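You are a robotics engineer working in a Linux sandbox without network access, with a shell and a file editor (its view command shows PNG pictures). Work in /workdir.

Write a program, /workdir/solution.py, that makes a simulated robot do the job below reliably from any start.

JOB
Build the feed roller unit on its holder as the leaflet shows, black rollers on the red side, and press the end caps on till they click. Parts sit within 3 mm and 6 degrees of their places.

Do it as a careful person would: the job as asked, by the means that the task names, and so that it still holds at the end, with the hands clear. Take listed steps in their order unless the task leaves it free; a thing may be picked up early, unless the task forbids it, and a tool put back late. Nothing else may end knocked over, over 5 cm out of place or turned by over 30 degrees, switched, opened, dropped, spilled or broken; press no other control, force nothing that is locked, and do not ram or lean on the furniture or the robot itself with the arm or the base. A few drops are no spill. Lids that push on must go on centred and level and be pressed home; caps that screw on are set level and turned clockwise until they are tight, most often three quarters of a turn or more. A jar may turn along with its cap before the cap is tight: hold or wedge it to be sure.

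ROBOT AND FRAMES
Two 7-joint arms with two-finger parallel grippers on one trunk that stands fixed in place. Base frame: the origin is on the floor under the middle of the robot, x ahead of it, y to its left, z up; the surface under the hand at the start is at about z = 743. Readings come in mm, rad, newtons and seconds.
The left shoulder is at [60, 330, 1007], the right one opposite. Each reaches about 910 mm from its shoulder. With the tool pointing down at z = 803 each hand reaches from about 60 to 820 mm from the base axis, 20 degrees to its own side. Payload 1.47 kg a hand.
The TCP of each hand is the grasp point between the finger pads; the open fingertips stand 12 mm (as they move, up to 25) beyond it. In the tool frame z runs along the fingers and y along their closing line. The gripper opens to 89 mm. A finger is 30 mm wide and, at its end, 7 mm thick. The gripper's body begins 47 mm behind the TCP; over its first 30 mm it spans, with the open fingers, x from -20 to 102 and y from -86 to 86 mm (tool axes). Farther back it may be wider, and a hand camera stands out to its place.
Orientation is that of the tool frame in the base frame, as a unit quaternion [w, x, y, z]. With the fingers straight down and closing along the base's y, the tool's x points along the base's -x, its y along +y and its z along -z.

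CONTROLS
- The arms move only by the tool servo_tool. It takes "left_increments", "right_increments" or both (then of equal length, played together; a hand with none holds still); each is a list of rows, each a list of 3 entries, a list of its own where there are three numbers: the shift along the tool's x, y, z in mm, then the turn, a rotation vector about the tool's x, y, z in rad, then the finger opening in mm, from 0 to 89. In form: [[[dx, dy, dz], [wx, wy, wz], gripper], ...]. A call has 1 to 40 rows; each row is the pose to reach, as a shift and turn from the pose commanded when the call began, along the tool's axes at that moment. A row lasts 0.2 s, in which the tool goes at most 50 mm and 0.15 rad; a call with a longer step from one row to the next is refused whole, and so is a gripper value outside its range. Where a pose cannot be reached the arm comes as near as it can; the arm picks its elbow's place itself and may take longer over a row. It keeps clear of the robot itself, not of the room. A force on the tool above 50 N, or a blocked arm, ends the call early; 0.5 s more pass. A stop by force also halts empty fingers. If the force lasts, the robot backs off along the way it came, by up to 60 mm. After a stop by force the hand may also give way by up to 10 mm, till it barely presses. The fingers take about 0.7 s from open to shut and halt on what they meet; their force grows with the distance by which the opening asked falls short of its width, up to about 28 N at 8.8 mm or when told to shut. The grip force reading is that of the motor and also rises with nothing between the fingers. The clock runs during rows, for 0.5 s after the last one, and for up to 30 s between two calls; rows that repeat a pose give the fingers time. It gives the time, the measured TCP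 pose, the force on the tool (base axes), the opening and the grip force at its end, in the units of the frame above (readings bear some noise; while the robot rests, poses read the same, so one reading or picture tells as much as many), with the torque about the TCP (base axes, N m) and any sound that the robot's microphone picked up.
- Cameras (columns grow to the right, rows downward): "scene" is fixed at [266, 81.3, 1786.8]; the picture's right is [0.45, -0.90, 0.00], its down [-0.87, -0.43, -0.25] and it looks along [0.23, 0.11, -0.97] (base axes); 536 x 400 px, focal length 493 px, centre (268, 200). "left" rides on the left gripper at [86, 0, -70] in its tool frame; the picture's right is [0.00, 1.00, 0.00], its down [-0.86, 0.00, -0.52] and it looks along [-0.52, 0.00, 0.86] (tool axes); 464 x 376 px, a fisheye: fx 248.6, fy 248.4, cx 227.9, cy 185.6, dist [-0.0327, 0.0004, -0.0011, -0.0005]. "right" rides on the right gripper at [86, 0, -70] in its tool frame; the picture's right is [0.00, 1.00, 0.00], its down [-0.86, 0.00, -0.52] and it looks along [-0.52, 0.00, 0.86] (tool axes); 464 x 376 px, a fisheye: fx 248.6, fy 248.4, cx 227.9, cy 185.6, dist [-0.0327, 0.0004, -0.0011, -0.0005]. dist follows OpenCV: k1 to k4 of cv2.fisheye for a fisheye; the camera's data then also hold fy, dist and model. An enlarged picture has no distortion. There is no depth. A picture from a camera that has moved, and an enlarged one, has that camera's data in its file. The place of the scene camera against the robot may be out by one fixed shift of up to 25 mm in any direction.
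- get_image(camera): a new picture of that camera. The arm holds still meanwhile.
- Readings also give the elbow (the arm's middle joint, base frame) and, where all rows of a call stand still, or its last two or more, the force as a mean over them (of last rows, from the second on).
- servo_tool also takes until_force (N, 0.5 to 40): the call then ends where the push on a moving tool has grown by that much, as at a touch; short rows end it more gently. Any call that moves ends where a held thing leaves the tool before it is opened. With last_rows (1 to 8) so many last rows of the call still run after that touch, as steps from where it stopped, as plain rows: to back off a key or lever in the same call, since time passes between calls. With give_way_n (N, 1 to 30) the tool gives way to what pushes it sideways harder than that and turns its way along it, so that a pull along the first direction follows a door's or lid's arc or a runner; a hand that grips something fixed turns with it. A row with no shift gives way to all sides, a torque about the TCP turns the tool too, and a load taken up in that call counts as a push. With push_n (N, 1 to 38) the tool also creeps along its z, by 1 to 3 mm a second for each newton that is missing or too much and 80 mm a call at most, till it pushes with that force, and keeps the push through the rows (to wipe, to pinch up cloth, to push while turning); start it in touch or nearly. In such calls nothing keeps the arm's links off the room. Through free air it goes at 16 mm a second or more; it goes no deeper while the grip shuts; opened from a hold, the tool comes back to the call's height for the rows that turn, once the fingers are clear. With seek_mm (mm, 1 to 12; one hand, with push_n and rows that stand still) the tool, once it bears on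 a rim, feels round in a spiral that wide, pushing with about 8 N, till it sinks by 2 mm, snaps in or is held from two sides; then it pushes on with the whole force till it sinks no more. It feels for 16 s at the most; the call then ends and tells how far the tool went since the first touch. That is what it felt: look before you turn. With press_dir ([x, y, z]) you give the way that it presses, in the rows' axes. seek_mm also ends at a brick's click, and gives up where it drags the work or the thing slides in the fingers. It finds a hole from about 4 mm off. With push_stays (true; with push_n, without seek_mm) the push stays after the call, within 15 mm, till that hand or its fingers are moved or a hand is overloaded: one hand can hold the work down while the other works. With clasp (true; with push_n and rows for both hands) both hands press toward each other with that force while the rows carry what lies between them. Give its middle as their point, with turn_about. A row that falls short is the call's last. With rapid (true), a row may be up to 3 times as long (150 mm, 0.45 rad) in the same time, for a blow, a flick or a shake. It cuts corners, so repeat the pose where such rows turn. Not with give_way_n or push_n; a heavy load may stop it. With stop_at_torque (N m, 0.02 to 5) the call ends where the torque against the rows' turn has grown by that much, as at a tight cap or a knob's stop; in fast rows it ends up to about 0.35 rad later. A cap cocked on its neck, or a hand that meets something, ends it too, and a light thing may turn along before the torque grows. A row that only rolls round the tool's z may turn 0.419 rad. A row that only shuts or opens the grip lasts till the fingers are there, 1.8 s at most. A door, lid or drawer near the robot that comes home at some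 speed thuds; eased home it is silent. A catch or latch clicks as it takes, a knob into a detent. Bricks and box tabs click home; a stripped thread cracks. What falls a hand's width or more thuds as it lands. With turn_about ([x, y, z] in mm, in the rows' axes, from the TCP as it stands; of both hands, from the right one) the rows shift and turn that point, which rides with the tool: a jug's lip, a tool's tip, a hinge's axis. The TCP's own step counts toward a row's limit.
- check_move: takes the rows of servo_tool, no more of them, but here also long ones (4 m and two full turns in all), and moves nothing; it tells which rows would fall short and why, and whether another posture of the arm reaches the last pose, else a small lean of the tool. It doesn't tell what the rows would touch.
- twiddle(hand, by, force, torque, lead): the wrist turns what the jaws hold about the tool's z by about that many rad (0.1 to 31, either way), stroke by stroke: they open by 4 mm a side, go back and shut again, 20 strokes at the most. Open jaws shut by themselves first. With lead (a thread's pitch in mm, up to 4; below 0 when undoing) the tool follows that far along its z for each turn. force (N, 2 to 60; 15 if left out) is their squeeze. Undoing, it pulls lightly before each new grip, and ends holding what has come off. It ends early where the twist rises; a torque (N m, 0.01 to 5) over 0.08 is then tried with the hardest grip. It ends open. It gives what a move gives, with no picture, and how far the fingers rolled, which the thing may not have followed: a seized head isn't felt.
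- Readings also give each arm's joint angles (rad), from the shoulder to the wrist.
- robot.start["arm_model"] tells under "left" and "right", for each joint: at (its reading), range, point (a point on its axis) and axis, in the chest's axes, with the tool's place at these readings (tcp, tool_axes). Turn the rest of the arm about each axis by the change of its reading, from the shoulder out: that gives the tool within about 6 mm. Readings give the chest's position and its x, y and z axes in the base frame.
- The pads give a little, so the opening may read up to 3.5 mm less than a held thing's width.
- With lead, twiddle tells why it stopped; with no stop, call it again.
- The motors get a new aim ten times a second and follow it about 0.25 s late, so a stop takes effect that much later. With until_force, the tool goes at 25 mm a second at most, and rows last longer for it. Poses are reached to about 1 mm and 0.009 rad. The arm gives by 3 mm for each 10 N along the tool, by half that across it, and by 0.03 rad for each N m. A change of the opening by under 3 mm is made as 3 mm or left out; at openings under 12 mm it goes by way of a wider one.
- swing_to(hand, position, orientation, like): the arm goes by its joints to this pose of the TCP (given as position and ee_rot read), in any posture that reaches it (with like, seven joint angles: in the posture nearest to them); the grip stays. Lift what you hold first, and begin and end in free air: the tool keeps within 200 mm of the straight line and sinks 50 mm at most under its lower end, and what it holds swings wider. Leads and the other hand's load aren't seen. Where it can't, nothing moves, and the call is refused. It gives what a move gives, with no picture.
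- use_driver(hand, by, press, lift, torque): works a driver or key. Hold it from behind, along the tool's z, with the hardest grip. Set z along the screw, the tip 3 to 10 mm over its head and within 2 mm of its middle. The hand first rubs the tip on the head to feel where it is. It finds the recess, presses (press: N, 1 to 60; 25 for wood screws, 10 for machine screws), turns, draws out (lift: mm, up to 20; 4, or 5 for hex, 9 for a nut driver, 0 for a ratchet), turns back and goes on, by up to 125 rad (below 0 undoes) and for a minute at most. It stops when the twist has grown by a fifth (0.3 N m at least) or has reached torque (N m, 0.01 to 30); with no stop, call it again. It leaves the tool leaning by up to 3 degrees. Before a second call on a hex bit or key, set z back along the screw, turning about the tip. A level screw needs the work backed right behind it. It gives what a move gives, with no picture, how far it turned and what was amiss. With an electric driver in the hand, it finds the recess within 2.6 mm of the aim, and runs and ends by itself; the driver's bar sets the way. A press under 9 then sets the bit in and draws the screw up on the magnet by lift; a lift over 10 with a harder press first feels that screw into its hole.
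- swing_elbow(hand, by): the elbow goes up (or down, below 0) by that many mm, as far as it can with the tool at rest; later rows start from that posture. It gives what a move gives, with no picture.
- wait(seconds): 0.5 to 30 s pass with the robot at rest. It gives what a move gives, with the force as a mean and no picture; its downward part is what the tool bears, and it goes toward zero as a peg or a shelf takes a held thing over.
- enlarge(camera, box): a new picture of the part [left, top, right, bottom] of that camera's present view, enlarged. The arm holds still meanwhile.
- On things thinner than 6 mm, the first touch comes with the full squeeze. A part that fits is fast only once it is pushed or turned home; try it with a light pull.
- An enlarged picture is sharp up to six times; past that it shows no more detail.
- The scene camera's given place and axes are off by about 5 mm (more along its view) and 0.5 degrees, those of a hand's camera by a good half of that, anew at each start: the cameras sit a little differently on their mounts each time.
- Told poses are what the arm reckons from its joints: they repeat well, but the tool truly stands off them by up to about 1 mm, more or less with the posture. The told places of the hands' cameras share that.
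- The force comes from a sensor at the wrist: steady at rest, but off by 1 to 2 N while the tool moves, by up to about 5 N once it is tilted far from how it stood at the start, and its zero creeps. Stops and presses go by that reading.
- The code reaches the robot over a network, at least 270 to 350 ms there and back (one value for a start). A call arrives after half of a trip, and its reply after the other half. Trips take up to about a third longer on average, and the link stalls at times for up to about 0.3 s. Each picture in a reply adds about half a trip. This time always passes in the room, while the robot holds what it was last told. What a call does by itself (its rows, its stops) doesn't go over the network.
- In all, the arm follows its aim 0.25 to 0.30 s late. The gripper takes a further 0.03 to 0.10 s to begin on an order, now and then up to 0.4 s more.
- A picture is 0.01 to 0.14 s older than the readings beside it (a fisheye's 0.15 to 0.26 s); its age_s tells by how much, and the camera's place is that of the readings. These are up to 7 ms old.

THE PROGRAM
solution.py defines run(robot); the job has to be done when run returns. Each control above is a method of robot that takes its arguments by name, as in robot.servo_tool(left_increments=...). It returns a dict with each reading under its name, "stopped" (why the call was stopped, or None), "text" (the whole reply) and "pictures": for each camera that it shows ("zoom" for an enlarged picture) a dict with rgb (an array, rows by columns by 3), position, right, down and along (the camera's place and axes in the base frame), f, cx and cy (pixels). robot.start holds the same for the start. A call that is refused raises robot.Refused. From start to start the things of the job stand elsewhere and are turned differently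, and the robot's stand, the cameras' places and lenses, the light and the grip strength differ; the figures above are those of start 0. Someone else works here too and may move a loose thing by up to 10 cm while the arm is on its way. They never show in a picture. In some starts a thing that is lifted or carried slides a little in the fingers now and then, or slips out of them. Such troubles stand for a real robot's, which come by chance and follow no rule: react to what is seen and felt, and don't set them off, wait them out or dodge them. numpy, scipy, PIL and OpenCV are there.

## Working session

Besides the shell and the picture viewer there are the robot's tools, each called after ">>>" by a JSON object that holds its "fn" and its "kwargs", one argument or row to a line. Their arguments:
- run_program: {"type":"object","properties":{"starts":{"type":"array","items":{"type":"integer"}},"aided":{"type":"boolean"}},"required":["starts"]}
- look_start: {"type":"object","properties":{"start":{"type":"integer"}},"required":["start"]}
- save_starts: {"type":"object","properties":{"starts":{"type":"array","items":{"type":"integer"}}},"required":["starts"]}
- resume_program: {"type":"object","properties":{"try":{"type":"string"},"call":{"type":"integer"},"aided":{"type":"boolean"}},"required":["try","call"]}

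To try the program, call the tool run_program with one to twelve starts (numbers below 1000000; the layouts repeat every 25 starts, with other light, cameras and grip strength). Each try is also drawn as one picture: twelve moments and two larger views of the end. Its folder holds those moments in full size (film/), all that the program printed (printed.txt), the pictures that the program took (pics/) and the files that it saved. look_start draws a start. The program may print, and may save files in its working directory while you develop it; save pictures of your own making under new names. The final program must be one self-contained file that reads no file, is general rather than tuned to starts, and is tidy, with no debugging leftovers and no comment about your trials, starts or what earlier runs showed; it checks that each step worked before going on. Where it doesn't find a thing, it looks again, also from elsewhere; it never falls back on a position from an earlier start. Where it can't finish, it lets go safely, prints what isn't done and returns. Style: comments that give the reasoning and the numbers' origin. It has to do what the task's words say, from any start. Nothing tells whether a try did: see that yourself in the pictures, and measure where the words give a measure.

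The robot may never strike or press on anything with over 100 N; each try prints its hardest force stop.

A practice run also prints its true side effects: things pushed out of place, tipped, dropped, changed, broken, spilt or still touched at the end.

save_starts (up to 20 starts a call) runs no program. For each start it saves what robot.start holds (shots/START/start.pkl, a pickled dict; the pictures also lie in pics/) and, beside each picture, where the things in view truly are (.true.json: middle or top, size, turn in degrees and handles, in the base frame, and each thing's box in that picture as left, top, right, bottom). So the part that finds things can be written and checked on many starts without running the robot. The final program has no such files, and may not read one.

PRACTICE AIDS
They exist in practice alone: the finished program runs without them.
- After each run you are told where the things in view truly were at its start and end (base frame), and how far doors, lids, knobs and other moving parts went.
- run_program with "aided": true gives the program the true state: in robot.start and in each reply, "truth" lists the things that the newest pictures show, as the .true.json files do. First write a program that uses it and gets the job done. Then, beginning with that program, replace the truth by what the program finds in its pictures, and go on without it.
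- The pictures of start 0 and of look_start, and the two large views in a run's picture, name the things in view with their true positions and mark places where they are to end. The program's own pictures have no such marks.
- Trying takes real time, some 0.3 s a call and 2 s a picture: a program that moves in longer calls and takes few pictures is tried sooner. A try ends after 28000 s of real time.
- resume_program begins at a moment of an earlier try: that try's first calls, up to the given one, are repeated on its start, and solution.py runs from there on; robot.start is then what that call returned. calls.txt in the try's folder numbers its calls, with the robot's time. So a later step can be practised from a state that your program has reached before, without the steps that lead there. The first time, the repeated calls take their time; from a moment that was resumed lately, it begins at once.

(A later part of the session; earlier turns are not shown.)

```bash
cd /workdir && cat src/a_head.py src/b_vision.py src/c_arm.py
```

```text
"""Builds the feed roller unit on its holder."""
import re
from contextlib import suppress
from copy import copy
from functools import cached_property

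import cv2
import numpy as np
from scipy.ndimage import map_coordinates
from scipy.optimize import least_squares
from scipy.spatial import cKDTree
from scipy.spatial.transform import Rotation
EXPLAINED, STEPS, RAW = [], [], []  # dev


# --------------------------------------------------------------------------------------
# Geometry and pictures
# --------------------------------------------------------------------------------------

UP = np.array([0.0, 0.0, 1.0])


def unit(v):
    return v / np.maximum(np.linalg.norm(v, axis=-1, keepdims=True), 1e-9)


def wrap(angle):
    return (angle + np.pi) % (2 * np.pi) - np.pi


def heading(v):
    return np.arctan2(v[1], v[0])


def turn(vector):
    return Rotation.from_rotvec(vector).as_matrix()


def turn_z(angle):
    c, s = np.cos(angle), np.sin(angle)
    return np.array([[c, -s, 0.0], [s, c, 0.0], [0.0, 0.0, 1.0]])


class Pose:
    """A place and three axes (the columns of R)."""

    def __init__(self, p=(0.0, 0.0, 0.0), R=None):
        self.p = np.array(p, float)
        self.R = np.eye(3) if R is None else R

    def __call__(self, points):
        return np.asarray(points, float) @ self.R.T + self.p

    def __mul__(self, other):
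        return Pose(self(other.p), self.R @ other.R)

    def inverse(self):
        return Pose(-self.p @ self.R, self.R.T)

    def local(self, points):
        return (np.asarray(points, float) - self.p) @ self.R

    def moved(self, shift):
        return Pose(self.p + shift, self.R)

    def nudged(self, change):
        """Shifted by change[:3] and turned by change[3:] about its own place, in outer axes."""
        return Pose(self.p + change[:3], turn(change[3:]) @ self.R)

    def tilt(self):
        return np.arccos(np.clip(self.R[2, 2], -1, 1))


class Picture:
    """A picture with its camera; `mount` corrects the told place of that camera."""

    def __init__(self, data, mount=None):
        self.told = Pose(data["position"], np.column_stack([data["right"], data["down"], data["along"]]))
        self.eye = self.told * mount if mount else self.told
        self.rgb = np.asarray(data["rgb"])
        self.size = np.array(self.rgb.shape[1::-1])
        self.f = np.array([data["f"], data.get("fy", data["f"])])
        # The told centre counts from the picture's corner, array indices from a pixel's middle.
        self.centre = np.array([data["cx"], data["cy"]]) - 0.5
        self.dist = data["dist"] if data.get("model") == "fisheye" else None

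    def _stretch(self, angle):
        return 1 + sum(k * angle ** (2 * i + 2) for i, k in enumerate(self.dist))

    def project(self, points, eye=None):
        q = (eye or self.eye).local(points)
        if self.dist is None:
            return self.centre + self.f * q[..., :2] / np.maximum(q[..., 2:], 1e-3)
        angle = np.arctan2(np.linalg.norm(q[..., :2], axis=-1, keepdims=True), q[..., 2:])
        angle = np.minimum(angle, 1.5)
        return self.centre + self.f * unit(q[..., :2]) * angle * self._stretch(angle)

    def rays(self, pixels):
        q = (np.asarray(pixels, float) - self.centre) / self.f
        ahead = np.ones_like(q[..., :1])
        if self.dist is not None:
            angle = bent = np.linalg.norm(q, axis=-1, keepdims=True)
            for _ in range(5):
                angle = bent / self._stretch(angle)
            q, ahead = unit(q) * np.sin(angle), np.cos(angle)
        return unit(np.concatenate([q, ahead], -1)) @ self.eye.R.T

    def on_plane(self, pixels, point, normal=UP):
        rays = self.rays(pixels)
        return self.eye.p + rays * ((point - self.eye.p) @ normal / (rays @ normal))[..., None]

    def scale(self, point):
        """Pixels for each mm at that point."""
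        return self.f[0] / self.eye.local(point)[2]

    def inside(self, pixels, margin=2):
        return np.all((pixels >= margin) & (pixels <= self.size - 1 - margin), -1)

    def colours(self, points):
        """The colours seen at those points; NaN outside the picture."""
        pixels = self.project(points)
        at = np.clip(np.round(pixels), 0, self.size - 1).astype(int)
        return np.where(self.inside(pixels, 0)[..., None], self.rgb[at[..., 1], at[..., 0]], np.nan)

    @cached_property
    def edges(self):
        """Sub-pixel edge points and their normals, from the colour channel that shows each best."""
        # The square root evens out the contrast between dark and bright parts.
        smooth = cv2.GaussianBlur(np.sqrt(self.rgb.astype(np.float32) + 12) * 22, (0, 0), 1.1)
        gx, gy = (cv2.Sobel(smooth, cv2.CV_32F, i, 1 - i) for i in (1, 0))
        best = np.argmax(gx ** 2 + gy ** 2, 2)[..., None]
        gx, gy = (np.take_along_axis(g, best, 2)[..., 0] for g in (gx, gy))
        strength = np.hypot(gx, gy)
        # Most of a picture is plain, so a low quantile of the slope measures its grain.
        grain = max(np.percentile(strength, 35), 2.0)
        rows, cols = np.nonzero(cv2.Canny((8 * gx).astype(np.int16), (8 * gy).astype(np.int16),
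                                          8 * 2.4 * grain, 8 * 4.2 * grain, L2gradient=True))
        normals = unit(np.column_stack([gx[rows, cols], gy[rows, cols]]).astype(float))
        points = np.column_stack([cols, rows]).astype(float)
        before, at, after = (map_coordinates(strength, (points + s * normals).T[::-1], order=1)
                             for s in (-1, 0, 1))
        peak = np.clip(0.5 * (after - before) / np.maximum(2 * at - before - after, 1e-3), -0.7, 0.7)
        return points + peak[:, None] * normals, normals

    @cached_property
    def edge_tree(self):
        return cKDTree(self.edges[0])

    @cached_property
    def edge_gaps(self):
        """For each of 12 directions, the distance of each pixel to an edge that runs that way."""
        points, normals = self.edges
        at = np.clip(np.round(points), 0, self.size - 1).astype(int)
        gaps = []
        for angle in np.arange(12) * np.pi / 12:
            alike = np.abs(normals @ [np.cos(angle), np.sin(angle)]) > np.cos(np.radians(18))
            blank = np.ones(self.size[::-1], np.uint8)
            blank[at[alike, 1], at[alike, 0]] = 0
            gaps.append(np.minimum(cv2.distanceTransform(blank, cv2.DIST_L2, 3), 50))
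        return gaps

    def draw(self, outline, pose):
        """Pixels and normals of an outline (points and tangents in a thing's own frame)."""
        pixels = self.project(pose(outline[:, :3]))
        along = unit(self.project(pose(outline[:, :3] + 0.05 * outline[:, 3:])) - pixels)
        return pixels, np.column_stack([-along[:, 1], along[:, 0]])

    def pair(self, pixels, normals, gate):
        """For each drawn point the nearest edge point that runs the same way, and whether there is one."""
        points, edge_normals = self.edges
        if len(points) < 30 or not len(pixels):
            return pixels, np.zeros(len(pixels), bool)
        gap, index = self.edge_tree.query(pixels, k=20)
        gap[np.abs(np.einsum("nkd,nd->nk", edge_normals[index], normals)) < np.cos(np.radians(25))] = np.inf
        found = points[index[np.arange(len(index)), gap.argmin(1)]]
        across = np.abs(np.sum((found - pixels) * normals, 1))
        return found, (gap.min(1) < gate + 1) & (across < gate)

    def search(self, outline, pose, reach, slack=2.0, count=1):
        """Pixel shifts (up to `reach`) that lay the outline on edges, each with its share of support."""
        pixels, normals = self.draw(outline, pose)
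        n = int(min(reach, self.size.max()))
        votes = np.zeros((2 * n + 1, 2 * n + 1), np.float32)
        bins = np.round(np.arctan2(normals[:, 1], normals[:, 0]) * 12 / np.pi).astype(int) % 12
        near = {b: np.exp(-0.5 * (self.edge_gaps[b] / np.float32(slack)) ** 2) for b in set(bins)}
        for (x, y), b in zip(np.round(pixels).astype(int), bins):
            x0, y0 = max(x - n, 0), max(y - n, 0)
            x1, y1 = min(x + n + 1, self.size[0]), min(y + n + 1, self.size[1])
            if x1 > x0 and y1 > y0:
                votes[y0 - y + n:y1 - y + n, x0 - x + n:x1 - x + n] += near[b][y0:y1, x0:x1]
        peaks = []
        for _ in range(count):
            _, top, _, where = cv2.minMaxLoc(votes)
            peaks.append((np.array(where) - n, top / max(len(pixels), 1)))
            cv2.circle(votes, where, int(2 * slack) + 1, 0, -1)
        return peaks


def fit(pictures, shape, pose, freedom, gate=4.0):
    """Moves a shape till its outline lies on the pictures' edges. Gives its pose and its support.

    `shape(eye)` is the outline seen from a place in the thing's own frame. Each row of `freedom`
    is a way in which the pose may change (shift and turn), as large as that change is likely to be.
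    The support is the share of the outline that ends within 1.2 px of an edge.
    """
    freedom = np.asarray(freedom, float)
    amounts = np.zeros(len(freedom))
    support = 0.0
    for width in (gate, gate, 0.7 * gate, 0.5 * gate, 2.0, 1.5, 1.2):
        now = pose.nudged(amounts @ freedom)
        slopes, misses, hits, total = [np.eye(len(freedom))], [-amounts], 0, 0
        for picture in pictures:
            outline = shape(now.local(picture.eye.p))
            pixels, normals = picture.draw(outline, now)
            found, good = picture.pair(pixels, normals, width)
            hits += good.sum()
            # An outline that is mostly out of view must not pass on a few points.
            total += max(picture.inside(pixels).sum(), 0.6 * len(pixels))
            miss = np.sum((found - pixels) * normals, 1)[good]
            weight = 1 / np.sqrt(1 + (2.5 * miss / width) ** 2)
            moved = [picture.project(now.nudged(1e-3 * way)(outline[good, :3])) for way in freedom]
            slopes.append(weight[:, None] * np.column_stack(
                [1e3 * np.sum((m - pixels[good]) * normals[good], 1) for m in moved]))
            misses.append(weight * miss)
        support = hits / max(total, 1)
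        amounts += np.linalg.lstsq(np.vstack(slopes), np.concatenate(misses), rcond=None)[0]
    return pose.nudged(amounts @ freedom), support


def locate(picture, shape, guesses, freedom, reach, slack=2.0, tries=3):
    """Looks for a shape within `reach` mm of each guessed pose, at the guess's height, and fits it."""
    starts = []
    for guess in guesses:
        outline = shape(guess.local(picture.eye.p))
        if len(outline) < 8:
            continue
        middle = guess(outline[:, :3].mean(0))
        for shift, share in picture.search(outline, guess, reach * abs(picture.scale(middle)), slack, tries):
            starts.append((share, guess.moved(picture.on_plane(picture.project(middle) + shift, middle) - middle)))
    starts.sort(key=lambda start: -start[0])
    fits = [fit([picture], shape, start, freedom, 2 * slack) for _, start in starts[:tries]]
    return max(fits, key=lambda result: result[1], default=(guesses[0], 0.0))


def shifts(size, *ways):
    return [np.r_[size * np.asarray(way, float), 0, 0, 0] for way in ways]


def turns(size, *axes):
    return [np.r_[0, 0, 0, size * np.asarray(axis, float)] for axis in axes]


SLIDE = shifts(10, (1, 0, 0), (0, 1, 0))
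SLIDE_AND_TURN = SLIDE + turns(0.05, UP)


def circle(radius, z, x=0.0, count=36):
    a = (np.arange(count) + 0.5) * 2 * np.pi / count
    c, s = np.cos(a), np.sin(a)
    return np.column_stack([x + radius * c, radius * s, np.full(count, z), -s, c, 0 * a])


def line(a, b, count):
    a, b = np.asarray(a, float), np.asarray(b, float)
    points = a + ((np.arange(count) + 0.5) / count)[:, None] * (b - a)
    return np.hstack([points, np.tile(unit(b - a), (count, 1))])


def rectangle(x0, x1, y0, y1, z, step):
    corners = np.array([(x0, y0, z), (x1, y0, z), (x1, y1, z), (x0, y1, z)], float)
    return np.vstack([line(a, b, int(np.linalg.norm(b - a) / step) + 1)
                      for a, b in zip(corners, np.roll(corners, -1, 0))])


# --------------------------------------------------------------------------------------
# Arms
# --------------------------------------------------------------------------------------
# A stance of the tool is (x, y, z, azimuth, lean). The azimuth is the side on which the hand's
# camera stands; the lean tips the fingers toward that side. The pads stay upright at any lean,
# so a leaning hand still holds a part upright, and it reaches up to 140 mm farther.

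# From arm_model: shoulder to wrist when stretched, and the wrist's place behind and beside the TCP.
ARM_LENGTH, WRIST_BEHIND, WRIST_BESIDE = 648.9, 247.0, 76.0
# The last joint turns 175 degrees either way from "camera outward"; the elbow's swing uses up 10 to 35.
EASY_TWIST, MAX_TWIST = np.radians([140, 165])
# With more slack than this the wrist is within 230 mm of the shoulder, and the elbow sinks.
CRAMPED = 420.0


class Trouble(Exception):
    """Something did not work out, but may at another try."""


class Slip(Trouble):
    """A part has left the fingers."""


class GiveUp(Exception):
    """The job cannot be finished."""


def tool_pose(stance):
    c, s = np.cos(stance[4]), np.sin(stance[4])
    return Pose(stance[:3], turn_z(stance[3]) @ np.array([[c, 0, s], [0, -1, 0], [s, 0, -c]]))


def stance_for(point, in_tool, azimuth, lean):
    """The stance that brings a point of the tool frame to a point of the room."""
    axes = tool_pose([0, 0, 0, azimuth, lean]).R
    return np.r_[point - axes @ np.asarray(in_tool, float), azimuth, lean]


def raised(stance, height):
    return stance + [0, 0, height, 0, 0]


def finger_length(opening):
    """Fingertips beyond the TCP: they swing on 57 mm links, from 25 mm at 16 mm open to 12 at 89."""
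    return np.sqrt(57.0 ** 2 - ((opening - 16) / 2) ** 2) - 32.0


def hand_boxes(inner, outer):
    """The hand as boxes (x0, x1, |y|0, |y|1, z0, z1), its fingers anywhere between two openings.

    Sizes are from the robot's description and from side views of the gripper.
    """
    tip, a, b = finger_length(inner), inner / 2, outer / 2
    return np.array([
        (-15, 15, a, b + 7, tip - 13, tip),  # fingertips
        (-15, 15, a, b + 14, tip - 42, tip - 12),  # fingers
        (-17, 17, a, b + 21, tip - 56, tip - 41),  # hinges
        (-17, 17, a, b + 39, tip - 66, tip - 54),  # links
        (-17, 17, a, 57 + 0.34 * outer, -100, tip - 64),  # knuckles
        (-34, 34, 0, 56, -160, -47),  # body
        (-59, -33, 0, 20, -128, -84),  # box on its back
        (33, 85, 0, 10, -135, -82),  # camera strut
        (72, 116, 0, 18, -102, -60),  # camera
        (-50, 50, 0, 55, -300, -160),  # flange and wrist
    ], float)


class Arm:
    def __init__(self, cell, side):
        self.cell, self.side = cell, side
        self.sign = 1 if side == "left" else -1
        self.shoulder = np.add(cell.readings["chest position"], [60.0, 330.0 * self.sign, 0.0])
        self.opening = 89.0
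        self.lens = Picture(cell.call("get_image", camera=side)["pictures"][side])
        self.told_mount = self.pose.inverse() * self.lens.told
        self.sent = Pose()  # all moves asked for, summed up
        self.mount = Pose()  # correction of the told camera, found by calibration
        self.holder = None  # the holder's pose as this arm's joints reckon it

    def reading(self, name):
        return np.array(self.cell.readings[f"{self.side}_{name}"], float)

    @property
    def pose(self):
        return Pose(self.reading("position"), Rotation.from_quat(np.roll(self.reading("ee_rot"), -1)).as_matrix())

    @property
    def eye(self):
        return self.pose * self.told_mount * self.mount

    @property
    def stance(self):
        pose = self.pose
        azimuth = heading(pose.R[:, 1]) + np.pi / 2
        # The wrist's rolls tell on which side of its stop the hand is, and so which way it can turn.
        about = heading(pose.p - self.reading("elbow")) + self.sign * self.reading("joint angles")[[4, 6]].sum()
        return np.r_[pose.p, about + wrap(azimuth - about), np.arctan2(pose.R[2, 0], -pose.R[2, 2])]

    def outward(self, point):
        return heading(point[:2] - self.shoulder[:2])

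    def unwound(self, stance):
        out = self.outward(stance)
        return np.r_[stance[:3], out + wrap(stance[3] - out), stance[4]]

    def wrist(self, stance):
        pose = tool_pose(stance)
        on_axis = pose([0, 0, -WRIST_BEHIND])
        back = self.shoulder - on_axis
        return on_axis + WRIST_BESIDE * unit(back - (back @ pose.R[:, 2]) * pose.R[:, 2])

    def slack(self, stance):
        """How much farther the arm could stretch."""
        return ARM_LENGTH - np.linalg.norm(self.wrist(stance) - self.shoulder)

    def bend(self, stance):
        """How far the tool points below the forearm's line, with the elbow on top. Below 0 the arm has to wind up."""
        span, axis = self.wrist(stance) - self.shoulder, tool_pose(stance).R[:, 2]
        slope = np.arcsin(unit(span)[2]) - np.arccos(min(np.linalg.norm(span) / ARM_LENGTH, 1))
        return np.sin(slope) * axis[:2] @ unit(span[:2]) - np.cos(slope) * axis[2]

    def reaches(self, stance, slack=14.0):
        return self.slack(stance) > slack and abs(wrap(stance[3] - self.outward(stance))) < MAX_TWIST

    def within_reach(self, stance):
        """The stance, drawn level toward the shoulder as far as is needed to reach it."""
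        stance = np.array(stance, float)
        for _ in range(4):
            stance[:2] += max(4.0 - self.slack(stance), 0) * unit(self.shoulder[:2] - stance[:2])
        return stance

    def is_at(self, stance):
        miss = self.pose.inverse() * tool_pose(stance)
        return np.linalg.norm(miss.p) < 3 and Rotation.from_matrix(miss.R).magnitude() < 0.03

    def holds(self, hold):
        """The pads give, so a held part reads up to 3.5 mm too narrow; empty fingers shut right up."""
        return self.opening == 0 and hold.narrowest - 4.5 < self.reading("width") < hold.width + 2

    def boxes(self):
        width = float(self.reading("width"))
        return hand_boxes(*sorted([width, self.opening or width]))

    def wound_up(self):
        """Over many moves the upper arm rolls away, which lowers the elbow and eats up the wrist's range."""
        return np.any(np.abs(self.reading("joint angles")[[2, 4]]) > [0.9, 1.5])

    def unwind(self, stance):
        """Swings to the stance with the elbow on top."""
        out = self.outward(stance)
        quaternion = np.roll(Rotation.from_matrix(tool_pose(stance).R).as_quat(), 1)
        self.cell.call("swing_to", hand=self.side, position=stance[:3].tolist(), orientation=quaternion.tolist(),
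                       like=[float(q) for q in (-self.sign * out, 0, 0, 2, 0, 1.2, self.sign * (stance[3] - out))])

    def path(self, stances, step=45.0):
        """One stance for each row: straight legs that start and end gently, so no corner is cut."""
        rows = []
        for a, b in zip(stances, stances[1:]):
            length = max(np.linalg.norm(b[:3] - a[:3]) / step, np.linalg.norm(b[3:] - a[3:]) / 0.135)
            speeds = np.ones(max(int(np.ceil(length)), 1))
            if step > 10 and length > 0.3:
                speeds = np.r_[0.4, np.ones(int(np.ceil(max(length - 0.8, 0)))), 0.4]
            rows += [self.within_reach(a + (b - a) * t) for t in np.cumsum(speeds) / speeds.sum()]
        return rows

    def play(self, stances, **options):
        """Runs the rows, in as many calls as they need. Tells whether all of them ran.

        The rows count from the measured pose, so each call also makes up for what the last fell short.
        """
        stances = list(stances)
        while stances:
            start, rows, last = self.pose.inverse(), [], Pose()
            while stances and len(rows) < 40 and Rotation.from_matrix(last.R).magnitude() < 2.8:
                step = last.inverse() * start * tool_pose(stances[0])
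                twist = Rotation.from_matrix(step.R).as_rotvec()
                # A row may go 50 mm and 0.15 rad; a longer step is split.
                parts = np.ceil(max(np.linalg.norm(step.p) / 49, np.linalg.norm(twist) / 0.145, 1))
                if parts == 1:
                    stances.pop(0)
                last = last * Pose(step.p / parts, turn(twist / parts))
                rows.append([last.p.tolist(), Rotation.from_matrix(last.R).as_rotvec().tolist(), float(self.opening)])
            self.sent = self.sent * last
            if self.cell.call("servo_tool", **{f"{self.side}_increments": rows}, **options)["stopped"]:
                return False
        return True

    def move(self, *stances, step=45.0, settle=0, **options):
        rows = self.path([self.stance] + [self.unwound(s) for s in stances], step)
        return self.play(rows + rows[-1:] * settle, **options)

    def rise(self, height, step=20.0):
        return self.move(raised(self.stance, height), step=step)

    def retrace(self, mark):
        """Takes back all that was asked since `sent` read `mark`: a bent arm springs back without scraping."""
        back = self.sent.inverse() * mark
        twist = Rotation.from_matrix(back.R).as_rotvec()
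        rows = [[(t * back.p).tolist(), (t * twist).tolist(), float(self.opening)] for t in np.linspace(0.1, 1, 10)]
        self.cell.call("servo_tool", **{f"{self.side}_increments": rows})

    def grip(self, opening):
        self.opening = opening
        self.cell.call("servo_tool", **{f"{self.side}_increments": [[[0, 0, 0], [0, 0, 0], float(opening)]] * 2})
        return float(self.reading("width"))

    def snapshot(self):
        return Picture(self.cell.call("get_image", camera=self.side)["pictures"][self.side], self.mount)

    def zoom(self, points, margin):
        """An enlarged picture of those points and `margin` mm around them."""
        eye = self.eye
        around = margin * np.array([eye.R[:, 0], -eye.R[:, 0], eye.R[:, 1], -eye.R[:, 1]])
        pixels = self.lens.project((np.atleast_2d(points)[:, None] + around).reshape(-1, 3), eye)
        # A box under a sixth of the picture's width shows no more detail.
        half = np.clip(np.ptp(pixels, axis=0).max() / 2, self.lens.size[0] / 12, self.lens.size[1] / 2 - 1)
        middle = np.clip((pixels.min(0) + pixels.max(0)) / 2, half + 0.5, self.lens.size - half - 0.5)
        box = np.r_[middle - half, middle + half].tolist()
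        return Picture(self.cell.call("enlarge", camera=self.side, box=box)["pictures"]["zoom"], self.mount)


class Cell:
    """The link to the robot, with its newest readings."""

    def __init__(self, robot):
        self.robot = robot
        self.readings = dict(robot.start)
        self.replies = []  # dev
        self.clicks = 0
        self.arms = [Arm(self, "left"), Arm(self, "right")]

    def call(self, control, **arguments):
        try:
            reply = getattr(self.robot, control)(**arguments)
        except self.robot.Refused as refusal:
            raise Trouble(f"{control} was refused: {refusal}") from refusal
        self.readings.update(reply)
        self.replies.append(reply["text"])  # dev
        self.clicks += bool(re.search(r"heard:.*(snap|click)", reply["text"]))
        return reply
```

```bash
cd /workdir && cat src/d_parts.py src/e_find.py
```

```text
# --------------------------------------------------------------------------------------
# The things (sizes in mm, measured in calibrated close-ups)
# --------------------------------------------------------------------------------------
# The holder's frame lies in the middle of its top; x points to the red side, y to the red label.
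HOLDER_HEIGHT, SHAFT_X = 26.0, 20.0
LABEL = np.array([38.0, 28.6, 0.0])
HOLDER_OUTLINE = np.vstack([rectangle(-75, 75, -40, 40, 0, 5), rectangle(5.8, 70.2, 19.9, 37.3, 0, 2.5),
                            circle(4.4, -1.6, SHAFT_X, 20), circle(4.4, -1.6, -SHAFT_X, 20)])
HOLDER_CORNERS = np.array([(x, y, 0) for x in (-75, 75) for y in (-40, 40)], float)


def holder_shape(_eye):
    return HOLDER_OUTLINE


def block_points(length, width, height):
    """Points over the top and the sides of a block, as obstacles (x, y, z, radius)."""
    x, y = length / 2, width / 2
    rings = [rectangle(-x, x, -y, y, z, step) for z, step in ((height, 2.5), (height / 2, 8), (0, 10))]
    rings += [rectangle(-x + d, x - d, -y + d, y - d, height, 12) for d in np.arange(12, y, 12)]
    return np.vstack(rings)[:, :4] * [1, 1, 1, 0]


class Kind:
    """A sort of thing. Its own frame lies in the middle of its underside, z up.

    `bands` says how its top looks: (from radius, to radius, colour, least share of that colour).
    By its `colours` it is found however it lies.
    """

    is_rod = False
    foil_for = ()  # if it is large and flat: the colours of parts that can be made out on it

    def __init__(self, name, count, colours, width, height, bands):
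        self.name, self.count, self.colours, self.bands = name, count, colours.split(), bands
        self.length, self.width, self.height = width, width, height

    def top_shape(self, eye):
        """The outline without the lower part of a rod, which a rack or other parts hide."""
        outline = self.shape(eye)
        return outline[outline[:, 2] > self.height - 25]

    def seated_shape(self, eye):
        """The outline without what a shaft through the part's middle hides."""
        outline = self.top_shape(eye)
        toward, across, _ = (outline[:, :3] @ turn_z(heading(eye))).T
        return outline[self.is_rod | (toward > 0) | (np.abs(across) > SHAFT.width / 2)]

    def held_shape(self, eye):
        """The outline without the upper part of a rod, which the hand hides."""
        outline = self.shape(eye)
        return outline[outline[:, 2] < 30]

    def guesses(self, spot):
        """The poses that it may have when its bands are seen around that spot."""
        return [Pose(spot - self.height * UP)]

    def resting(self, spot, tilt=0.0, yaw=0.0):
        """Its pose on a spot of the mat: upright, on its side with its top toward `yaw`, or upside down."""
        axes = turn_z(yaw) @ turn([0, tilt, 0])
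        middle = spot + UP * (self.width if on_side(tilt) else self.height) / 2
        return Pose(middle - axes[:, 2] * self.height / 2, axes)


def on_side(tilt):
    return abs(np.cos(tilt)) < 0.5


class Turned(Kind):
    """A round part, given by the (radius, height) of its rims and those of its hole, from the bottom up."""

    def __init__(self, name, count, colours, profile, bands=(), hole=None, toothed=False):
        self.profile = np.array(profile, float)
        super().__init__(name, count, colours, 2 * self.profile[:, 0].max(), self.profile[-1, 1], bands)
        if hole is None:  # a bore for the shaft: 9.4 mm wide, with a 1 mm chamfer
            hole = [(4.7, self.height - 1.05), (5.7, self.height)]
        self.hole = np.array(hole or [(0, 0)], float)
        self.all_rims, self.plain_rims = (np.vstack([circle(r, z, count=int(22 + 2 * r)) for r, z in rims if r])
                                          for rims in (profile + hole, hole if toothed else profile + hole))
        self.is_rod = self.height > 3 * self.width
        if self.is_rod:
            self.bulk = np.array([(0, 0, z, self.width / 2) for z in np.arange(self.height - 4, 0, -5)])
        else:
            self.bulk = np.vstack([circle(self.width / 2, z, count=int(0.7 * self.width))
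                                   for z in (self.height, self.height / 2, 0)])[:, :4] * [1, 1, 1, 0]

    def shape(self, eye):
        aside = np.hypot(*eye[:2])
        side_view = aside > 1.5 * abs(eye[2] - self.height / 2)
        outline = [self.all_rims if side_view else self.plain_rims]
        for (r0, z0), (r1, z1) in zip(self.profile, self.profile[1:]):
            if r0 == r1 and (side_view or self.is_rod) and aside > 2 * r0:
                for side in (-1, 1):
                    flank = turn_z(heading(eye) + side * np.arccos(r0 / aside))[:, 0] * r0
                    count = int(3 + (z1 - z0) / 5)
                    outline.append(line(flank + z0 * UP, flank + z1 * UP, count + 10 * side_view))
        outline = np.vstack(outline)
        # A point is hidden if the line of sight passes through the part.
        along = outline[:, None, :3] + unit(eye - outline[:, :3])[:, None] * np.geomspace(0.4, 60, 14)[:, None]
        r, z = np.hypot(along[..., 0], along[..., 1]), along[..., 2]
        solid = ((z > 0) & (z < self.height) & (r < np.interp(z, *self.profile.T[::-1]) - 0.03)
                 & (r > np.interp(z, *self.hole.T[::-1]) + 0.03))
        return outline[~solid.any(1)]


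class Block(Kind):
    """A rectangular thing; its bands lie around a point `mark_x` along its length."""

    def __init__(self, name, count, colours, size, bands, mark_x=0.0, marks=()):
        super().__init__(name, count, colours, size[1], size[2], bands)
        self.length, self.mark_x = size[0], mark_x
        self.outline = np.vstack([rectangle(-size[0] / 2, size[0] / 2, -size[1] / 2, size[1] / 2, size[2], 4), *marks])
        self.bulk = block_points(*size)

    def shape(self, eye):
        """The outline of its top, or that of a long side if the eye faces it."""
        if abs(eye[1]) < 1.5 * abs(eye[2]):
            return self.outline
        side = rectangle(-self.length / 2, self.length / 2, 0, self.height, np.copysign(self.width / 2, eye[1]), 4)
        return side[:, [0, 2, 1, 3, 5, 4]]

    def guesses(self, spot):
        angles = np.radians(np.arange(0, 360 if self.mark_x else 180, 4))
        return [Pose(spot - turn_z(a) @ [self.mark_x, 0, self.height], turn_z(a)) for a in angles]


PILLAR_X = 54.0
STEEL = Turned("short steel spacer", 4, "grey white", [(7.5, 0.4), (7.5, 9.4), (6.9, 10)],
               [(0, 3.5, "hollow", 0.7), (5.2, 7.2, "grey", 0.55), (9.5, 12, "mat", 0.5)])
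BRASS = Turned("long brass spacer", 2, "gold", [(7.5, 0.4), (7.5, 17.4), (6.9, 18)],
               [(0, 3.5, "hollow", 0.7), (5.2, 7.2, "gold", 0.6), (9.5, 12, "mat", 0.4)])
WHITE = Turned("white roller", 2, "grey white", [(19.5, 1.1), (19.5, 20.9), (18.3, 22)],
               [(7, 12, "grey", 0.8), (13, 18, "white", 0.8), (22, 25, "mat", 0.3)])
BLACK = Turned("black roller", 2, "dark white", [(19.5, 2.2), (19.5, 19.7), (18.4, 20.9), (12.7, 21.1), (12, 22)],
               [(7, 11, "grey", 0.75), (14, 18.5, "dark", 0.7), (22, 25, "mat", 0.3)])
YELLOW = Turned("yellow gear", 1, "gold", [(22, 0), (22, 12)],
                [(0, 6, "gold", 0.4), (7, 13, "yellow", 0.8), (16, 19.5, "yellow", 0.8), (24, 27, "mat", 0.3)],
                toothed=True)
BLUE = Turned("blue wheel", 1, "blue", [(14, 0), (14, 12)],
              [(6.5, 12.5, "blue", 0.8), (16, 19, "mat", 0.35)], toothed=True)
CAP = Turned("end cap", 2, "red", [(8, 0.5), (8, 11.8), (5, 14.3)],
             [(0, 3, "red", 0.6), (0, 7, "red", 0.75), (10.5, 13, "mat", 0.4)], hole=[(3.5, 0), (0, 10)])
SHAFT = Turned("shaft", 2, "grey white", [(3.5, 0), (4.5, 1), (4.5, 138.5), (3.5, 139.1), (3.5, 147), (2.5, 148.1)],
               hole=[])
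PILLAR = Turned("pillar", 2, "dark", [(2.4, 0), (3.5, 1.1), (3.5, 8.9), (6, 9), (6, 91.7), (3.5, 92), (3.5, 99.6),
                                      (2.4, 100.7)], hole=[])
PLATE = Block("bearing plate", 2, "grey white", (132, 26, 12), [(6.3, 8, "gold", 0.5), (9.7, 12.3, "grey", 0.7)],
              SHAFT_X, [circle(r, 12, side * x, 24) for r, x in ((8.5, SHAFT_X), (5.85, SHAFT_X), (4.85, PILLAR_X))
                        for side in (-1, 1)])
RACK = Block("rack", 2, "white", (100, 60, 34), [(0, 27, "white", 0.7), (61, 66, "mat", 0.35)])
RACK.foil_for = ("dark", "gold", "red", "blue")
ON_THE_MAT = (STEEL, BRASS, WHITE, BLACK, YELLOW, BLUE, CAP, PLATE, RACK)
ALIKE_IN_GLARE = ({YELLOW, WHITE}, {BRASS, STEEL})
# A rack holds a shaft and a pillar, this far from its middle and with their feet this high.
RACK_X, RACK_FLOOR = 24.0, 12.0
HOLDER = Block("holder", 1, "dark", (150, 80, HOLDER_HEIGHT), ())
HOLDER.foil_for = ("white", "gold", "red", "blue")
HOLDER.bulk = np.vstack([HOLDER.bulk] + [block_points(22, 24, 8) + [x, 0, 0, 0] for x in (-86, 86)])  # its lugs
STICKER = Block("red label", 1, "red", (65, 18, 0), ())
STICKER.foil_for = ("white", "gold", "blue")
# The leaflet is an A3 board that leans back by 25 degrees.
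LEAFLET = Kind("leaflet", 1, "white", 420.0, 272.0, ())
LEAFLET.bulk = np.array([(x, -up * np.sin(0.42), up * np.cos(0.42), 8)
                         for x in np.linspace(-210, 210, 25) for up in np.linspace(0, 300, 18)])


# How high above a part's underside the fingers take it: flat parts by the fingertips' lower corner,
# clear of the mat; rods by the middle of the pads, with the rod's top clear of the palm.
GRIP_HEIGHT = {STEEL: 2.5, CAP: 2.5, PLATE: 3, YELLOW: 3, BLUE: 3, BRASS: 6, WHITE: 7, BLACK: 7,
               SHAFT: 112, PILLAR: 78}
HOLE_DEPTH, PIN_LENGTH = 20.0, 9.0
TIP_Z = SHAFT.height - HOLE_DEPTH


class Seat:
    """Where a part ends in the holder's frame, and how far it slides down to get there."""

    def __init__(self, step, kind, x, z, travel):
        self.kind, self.x, self.z, self.travel = kind, x, z, travel
        self.name = f"step {step}: {kind.name}" + (" on the red side" if x > 0 else " on the plain side" if x else "")

    def pose(self, holder):
        return holder * Pose([self.x, 0, self.z])


def leaflet_seats():
    """The leaflet's steps 2 to 12. Of each pair, the first part goes on the red side."""
    seats, z = [Seat(2, SHAFT, x, -HOLE_DEPTH, HOLE_DEPTH) for x in (SHAFT_X, -SHAFT_X)], 0.0
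    for step, kinds in enumerate(([PLATE], [STEEL, STEEL], [BLACK, WHITE], [BRASS, BRASS], [BLACK, WHITE],
                                  [STEEL, STEEL], [PILLAR, PILLAR], [PLATE], [YELLOW, BLUE], [CAP, CAP]), 3):
        if PILLAR in kinds:
            seats += [Seat(step, PILLAR, x, PLATE.height - PIN_LENGTH, PIN_LENGTH) for x in (PILLAR_X, -PILLAR_X)]
            z = PLATE.height + PILLAR.height - 2 * PIN_LENGTH  # the top plate rests on the pillars
        else:
            places = [0.0] if PLATE in kinds else [SHAFT_X, -SHAFT_X]
            seats += [Seat(step, kind, x, z, TIP_Z - z) for kind, x in zip(kinds, places)]
            z += kinds[0].height
    return seats


# --------------------------------------------------------------------------------------
# Finding things
# --------------------------------------------------------------------------------------

def blobs(picture, mask, height):
    """Middle, direction, length and width of each patch of a mask, taken to lie at that height."""
    contours, _ = cv2.findContours(mask.astype(np.uint8), cv2.RETR_LIST, cv2.CHAIN_APPROX_NONE)
    for contour in contours:
        if len(contour) >= 12 and picture.rays(contour[:, 0])[:, 2].max() < -0.15:
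            points = picture.on_plane(contour[:, 0], height * UP)
            middle, (a, b), angle = cv2.minAreaRect(points[:, :2].astype(np.float32))
            yield np.r_[middle, height], np.radians(angle + 90 * (a < b)), max(a, b), min(a, b)


def holder_in(picture, height):
    """The holder's pose and its support, starting from red patches the size of its label (64 x 17 mm)."""
    red, green, blue = np.moveaxis(picture.rgb.astype(float), 2, 0)
    mask = (red > 1.4 * green) & (red > 1.25 * blue) & (red > 45)
    results = [(None, 0.0)]
    # The table's height and the camera's are each uncertain by some 10 mm.
    for level in (height, height - 12, height + 12):
        for middle, angle, length, width in blobs(picture, mask, level):
            if 45 < length < 85 and 9 < width < 28:
                guesses = [Pose(middle - axes @ LABEL, axes) for axes in (turn_z(angle), turn_z(angle + np.pi))]
                results.append(locate(picture, holder_shape, guesses, SLIDE_AND_TURN + shifts(5, UP), 8, 2.5))
    return max(results, key=lambda result: result[1])


def calibrate(pictures, poses):
    """The error of a hand camera's mount, and the holder's pose, from several views of the holder.

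    Only the true mount makes views from different sides and leans agree on one place.
    """
    pairs = []
    for picture, pose in zip(pictures, poses):
        pixels, normals = picture.draw(HOLDER_OUTLINE, pose)
        found, good = picture.pair(pixels, normals, 1.5)
        pairs.append((picture, HOLDER_OUTLINE[good, :3], found[good], normals[good]))
    first = Pose(poses[0].p, turn_z(heading(poses[0].R[:, 0])))
    # Likely sizes: the holder is level; the mount is off by some 3 mm and 0.3 degrees.
    likely = np.array([50, 50, 50, 0.002, 0.002, 1, 3, 3, 3, 0.005, 0.005, 0.005])

    def misses(x):
        holder, mount = first.nudged(x[:6]), Pose().nudged(x[6:])
        return np.concatenate([
            np.sum((picture.project(holder(points), picture.told * mount) - found) * normals, 1)
            / picture.scale(holder.p) for picture, points, found, normals in pairs] + [x / likely])

    result = least_squares(misses, np.zeros(12), x_scale=likely)
    holder = first.nudged(result.x[:6] * [1, 1, 1, 0, 0, 1])
    return Pose().nudged(result.x[6:]), holder, np.sqrt(np.mean(result.fun[:-12] ** 2))


def colour_masks(picture):
    """Sorts the pixels by colour. Tint and brightness vary among cameras, so they are judged against the mat."""
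    red, green, blue = np.moveaxis(cv2.GaussianBlur(picture.rgb.astype(np.float32), (0, 0), 0.8) + 4, 2, 0)
    # In bright light a yellow top burns out just as a white one does; only its shaded bore stays gold.
    burnt_out = np.minimum(red, green) > 252
    greenish = (green > 1.1 * red) & (green ** 2 > 1.3 * red * blue) & (green < 250)
    if greenish.mean() > 0.02:  # where white is white, the mat has 0.73 of its green in red and 0.88 in blue
        red, blue = (c * share / np.median((c / green)[greenish]) for c, share in ((red, 0.73), (blue, 0.88)))
    mat = (green > 1.13 * red) & (green > 1.03 * blue) & (blue > 0.62 * green)
    level = np.median(green[mat]) if mat.mean() > 0.02 else 130.0
    top, low = np.max([red, green, blue], 0), np.min([red, green, blue], 0)
    plain = (top < 1.35 * low) & ~mat
    gold = (red > 1.3 * blue) & (green > 1.2 * blue) & (red > 0.86 * green) & (red < 1.75 * green)
    return {"mat": mat,
            "grey": plain & (red > 0.55 * level),
            "white": plain & ((red > 0.95 * level) | burnt_out),
            "dark": (top < 0.85 * level) & (top < 1.35 * low + 8) & ~mat,
            "hollow": mat | (red < 0.7 * level),
            "gold": gold,
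            "yellow": gold | burnt_out,
            "red": (red > 1.45 * green) & (red > 1.35 * blue) & (green < 1.4 * blue),
            "blue": (blue > 1.45 * red) & (blue > 1.2 * green)}


def ring_kernel(inner, outer):
    n = int(outer) + 1
    radius = np.hypot(*np.mgrid[-n:n + 1, -n:n + 1])
    kernel = ((radius >= inner) & (radius <= outer)).astype(np.float32)
    return kernel / kernel.sum()


def colour_spots(picture, masks, kind, middle, span):
    """Places within `span` of a point of the mat where the colours around match a kind's top."""
    pitch = 1.5 if kind is RACK else 0.6
    steps = np.arange(-span - kind.bands[-1][1], span + kind.bands[-1][1], pitch)
    grid = middle + np.dstack([*np.meshgrid(steps, steps), np.full((len(steps),) * 2, kind.height)])
    pixels = picture.project(grid).astype(np.float32)
    score, enough = 0, True
    for inner, outer, colour, least in kind.bands:
        plan = cv2.remap(masks[colour].astype(np.float32), pixels, None, cv2.INTER_LINEAR)
        share = cv2.filter2D(plan, -1, ring_kernel(inner / pitch, outer / pitch), borderType=cv2.BORDER_CONSTANT)
        score, enough = score + share * (0.3 if colour == "mat" else 1), enough & (share >= least)
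    score = (score * enough).astype(np.float32)
    for _ in range(6):
        _, top, _, (col, row) = cv2.minMaxLoc(score)
        if top <= 0:
            return
        yield grid[row, col]
        cv2.circle(score, (col, row), int(0.7 * kind.width / pitch), 0, -1)


class Thing:
    def __init__(self, kind, pose, support=1.0):
        self.kind, self.pose, self.support = kind, pose, support
        self.propped = False  # it has fallen, and one of its ends may lie on something

    @property
    def stands(self):
        return self.pose.tilt() < 0.5 and not self.propped

    @property
    def middle(self):
        return self.pose([0, 0, self.kind.height / 2])

    def bulk(self):
        return np.column_stack([self.pose(self.kind.bulk[:, :3]), self.kind.bulk[:, 3]])


# Parts of one colour show few of their edges; a rack is so plain that other things half match it.
LEAST_SUPPORT = {WHITE: 0.4, YELLOW: 0.25, BLUE: 0.25, CAP: 0.4, RACK: 0.75}


def detect(picture, kinds, middle, span):
    """Things of these kinds that stand on the mat near a point: proposed by colour, confirmed by outline."""
    masks, found = colour_masks(picture), []
    for kind in kinds:
        for spot in colour_spots(picture, masks, kind, middle, span):
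            pose, support = locate(picture, kind.shape, kind.guesses(spot), SLIDE_AND_TURN, 25 if kind is RACK else 3)
            if support > LEAST_SUPPORT.get(kind, 0.5):
                # A view that cuts the thing off leaves its place in doubt, so a whole view outranks it.
                pixels, _ = picture.draw(kind.shape(pose.local(picture.eye.p)), pose)
                found.append(Thing(kind, pose, support * picture.inside(pixels).mean()))
    return sorted(found, key=lambda thing: -thing.support)


def cover(picture, things, margin):
    """The pixels that show these things or lie within `margin` mm of them."""
    mask = np.zeros(picture.size[::-1], np.uint8)
    for thing in things:
        bulk = thing.bulk()
        hull = cv2.convexHull(np.clip(picture.project(bulk[:, :3]), -1e4, 1e4).astype(np.int32))
        scale = picture.f[0] / np.linalg.norm(bulk[:, :3].mean(0) - picture.eye.p)
        cv2.fillConvexPoly(mask, hull, 1)
        cv2.polylines(mask, [hull], True, 1, int(1 + 2 * scale * (bulk[0, 3] + margin)))
    return mask > 0


def has_right_colour(picture, thing):
    """Whether a thing shows its own vivid colour and no other. A bush or a reflection makes up a tenth at most."""
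    masks, inside = colour_masks(picture), cover(picture, [thing], 0)
    return all((masks[colour][inside].sum() > 0.18 * inside.sum()) == (colour in thing.kind.colours)
               for colour in ("gold", "red", "blue"))


def unaccounted(picture, kind, known):
    """The pixels that have one of a kind's colours although no known thing of that colour is there."""
    masks = colour_masks(picture)
    mask = np.any([masks[colour] & ~cover(picture, [t for t in known if colour not in t.kind.foil_for], 2)
                   for colour in kind.colours], 0)
    # Shiny metal mirrors the mat in streaks, which are closed up.
    return cv2.morphologyEx(mask.astype(np.uint8), cv2.MORPH_CLOSE, np.ones((7, 7), np.uint8)) > 0


def strays(picture, kind, known, table):
    """Patches that may be a lost part. Each is given by its two ends, on the mat, the holder or a rack."""
    half = min(kind.width, kind.height) / 2 * UP
    for middle, angle, length, width in blobs(picture, unaccounted(picture, kind, known), table + half[2]):
        if width > 4 and 7 < length < 1.6 * max(kind.length, kind.height):
            ends = middle + np.outer([-0.5, 0.5], length * turn_z(angle)[:, 0])
            for base in (thing for thing in known if thing.kind.foil_for):
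                above = picture.on_plane(picture.project(ends), base.pose([0, 0, base.kind.height]) + half)
                if np.all(2 * np.abs(base.pose.local(above.mean(0))[:2]) < [base.kind.length, base.kind.width]):
                    ends = above
            yield ends - half


def match_plan(evidence, pattern, area, pitch, angles):
    """Where a pattern fits best on a plane: the pose of its middle in that plane, and the share that fits.

    `evidence(points)` tells what is seen there; `area` is (x0, x1, y0, y1) and `pitch` the pattern's mm per cell.
    """
    x, y = np.meshgrid(np.arange(*area[:2], pitch), np.arange(*area[2:], pitch))
    results = []
    for angle in angles:
        grid = np.dstack([x, y, 0 * x]) @ turn_z(angle).T
        _, top, _, (col, row) = cv2.minMaxLoc(cv2.matchTemplate(evidence(grid), pattern, cv2.TM_CCORR))
        middle = (grid[row, col] + grid[row + len(pattern) - 1, col + pattern.shape[1] - 1]) / 2
        results.append((Pose(middle, turn_z(angle)), top / np.abs(pattern).sum()))
    return max(results, key=lambda result: result[1])


def lying_rod(picture, kind, ends, hides):
    """A rod on its side, by where it `hides` the mat: the streaks on its flanks would mislead an outline."""
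    plane = Pose(ends.mean(0) + kind.width / 2 * UP, turn_z(heading(ends[1] - ends[0])))
    # Its outermost millimetre mirrors the mat, so it counts for nothing. The cells are half a millimetre.
    pattern = np.ones((int(2 * kind.width) - 4, int(2 * kind.height) - 2), np.float32)
    pattern = np.pad(np.pad(pattern, ((3, 3), (1, 1))), 6, constant_values=-1)
    span = kind.height / 2 + max(kind.height - np.linalg.norm(ends[1] - ends[0]), 0) / 2 + 20
    place, support = match_plan(
        lambda grid: cv2.remap(hides, picture.project(plane(grid)).astype(np.float32), None, cv2.INTER_LINEAR),
        pattern, (-span, span, -22, 22), 0.5, np.radians(np.arange(-10, 10.1, 0.5)))
    place = plane * place.moved(-kind.width / 2 * UP)
    poses = [kind.resting(place.p, np.pi / 2, heading(place.R[:, 0]) + half) for half in (0, np.pi)]

    def step(pose):
        """How much the rod's look changes at the shoulder, 9 mm from its top."""
        tip, body = (picture.colours(pose([(0, y, kind.height - z) for z in middle + np.arange(-1.5, 2)
                                           for y in np.arange(-5.5, 6, 0.5)])) for middle in (5, 13.5))
        return np.nansum(np.abs(tip - body))

    STEPS[:] = [step(p) / 276 for p in poses]  # dev
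    return Thing(kind, max(poses, key=step), support)


def explain(picture, kind, ends, known):
    """The part that best explains such a patch, whichever way up it has come to rest."""
    mat, free, spot = colour_masks(picture)["mat"], ~cover(picture, known, 2), ends.mean(0)
    new = unaccounted(picture, kind, known) | (free & ~mat)
    if kind.is_rod:  # only a piece of a shiny rod may show its colour, but the top of a standing one always does
        tops = picture.on_plane(picture.project(ends + kind.width / 2 * UP), spot + kind.height * UP)
        families = [[Pose(top - kind.height * UP) for top in tops]]
    elif kind is PLATE:  # it may also lie on a low part or a roller, or stand on its long edge
        families = [[kind.resting(spot + level * UP, tilt, yaw) * Pose(R=turn_z(np.pi / 2))
                     for yaw in np.radians(np.arange(0, 180, 2))]
                    for level, tilt in ((0, 0), (WHITE.height / 2, 0), (WHITE.height, 0), (0, np.pi / 2))]
    else:
        families = [[kind.resting(spot, tilt)] for tilt in ((0, np.pi) if kind is CAP else (0,))]
        families += [[kind.resting(spot, np.pi / 2, yaw + half) for yaw in np.radians(np.arange(0, 180, 10))]
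                     for half in (0, np.pi)]
    things = [Thing(kind, *locate(picture, kind.shape, guesses, SLIDE_AND_TURN, max(10, kind.length / 4)))
              for guesses in families]
    if kind.is_rod and things[0].support < 0.55:  # the end of a lying rod alone gives up to 0.46
        things.append(lying_rod(picture, kind, ends, np.where(new & ~mat, 1, -1.0 * mat).astype(np.float32)))
    # Half an outline fits on any edge, such as the table's. A real part also fills it, and ends at it.
    RAW[:] = [t.support for t in things]  # dev
    for thing in things:
        inside, around = cover(picture, [thing], 0), cover(picture, [thing], 6) & ~cover(picture, [thing], 2)
        thing.support *= new[inside].sum() / (inside.sum() + 1) * ((~new[around]).sum() / (around.sum() + 1)) ** 2
        if kind is PLATE and thing.stands:
            thing.pose.p[2] = spot[2]  # fingers that reach down to the mat get it at any height
    EXPLAINED[:] = things  # dev
    return max(things, key=lambda thing: thing.support)


def mat_evidence(pictures, points):
    """For each point: 1 if some picture shows mat there, -1 if all show something else, 0 if unseen."""
    mat = seen = False
    for picture in pictures:
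        pixels = picture.project(points).astype(np.float32)
        layers = np.dstack([colour_masks(picture)["mat"], picture.rgb.max(2) > 12]).astype(np.uint8)
        shown = cv2.remap(layers, pixels, None, cv2.INTER_NEAREST) > 0
        mat, seen = mat | shown[..., 0], seen | shown[..., 1]
    return np.where(mat, 1.0, -1.0 * seen).astype(np.float32)


def find_leaflet(pictures, holder):
    """The middle of the leaflet's lower edge: a gap of its width in the mat behind the holder."""
    pitch, border, depth = 3.0, 8, 20
    pattern = np.ones((depth + border, int(LEAFLET.width / pitch) + 2 * border), np.float32)
    pattern[:depth, border:-border] = -0.5
    mat, area = holder.moved(-HOLDER_HEIGHT * UP), (-450, 450, -420, -60)
    x, y = np.meshgrid(np.arange(*area[:2], pitch), np.arange(*area[2:], pitch))
    plan = mat_evidence(pictures, mat(np.dstack([x, y, 0 * x])))
    place, _ = match_plan(
        lambda grid: cv2.remap(plan, ((grid[..., :2] - area[::2]) / pitch).astype(np.float32), None, cv2.INTER_LINEAR),
        pattern, area, pitch, np.radians(np.arange(-20, 21)))
    return mat * place * Pose([0, (depth - border) / 2 * pitch, 0])
```

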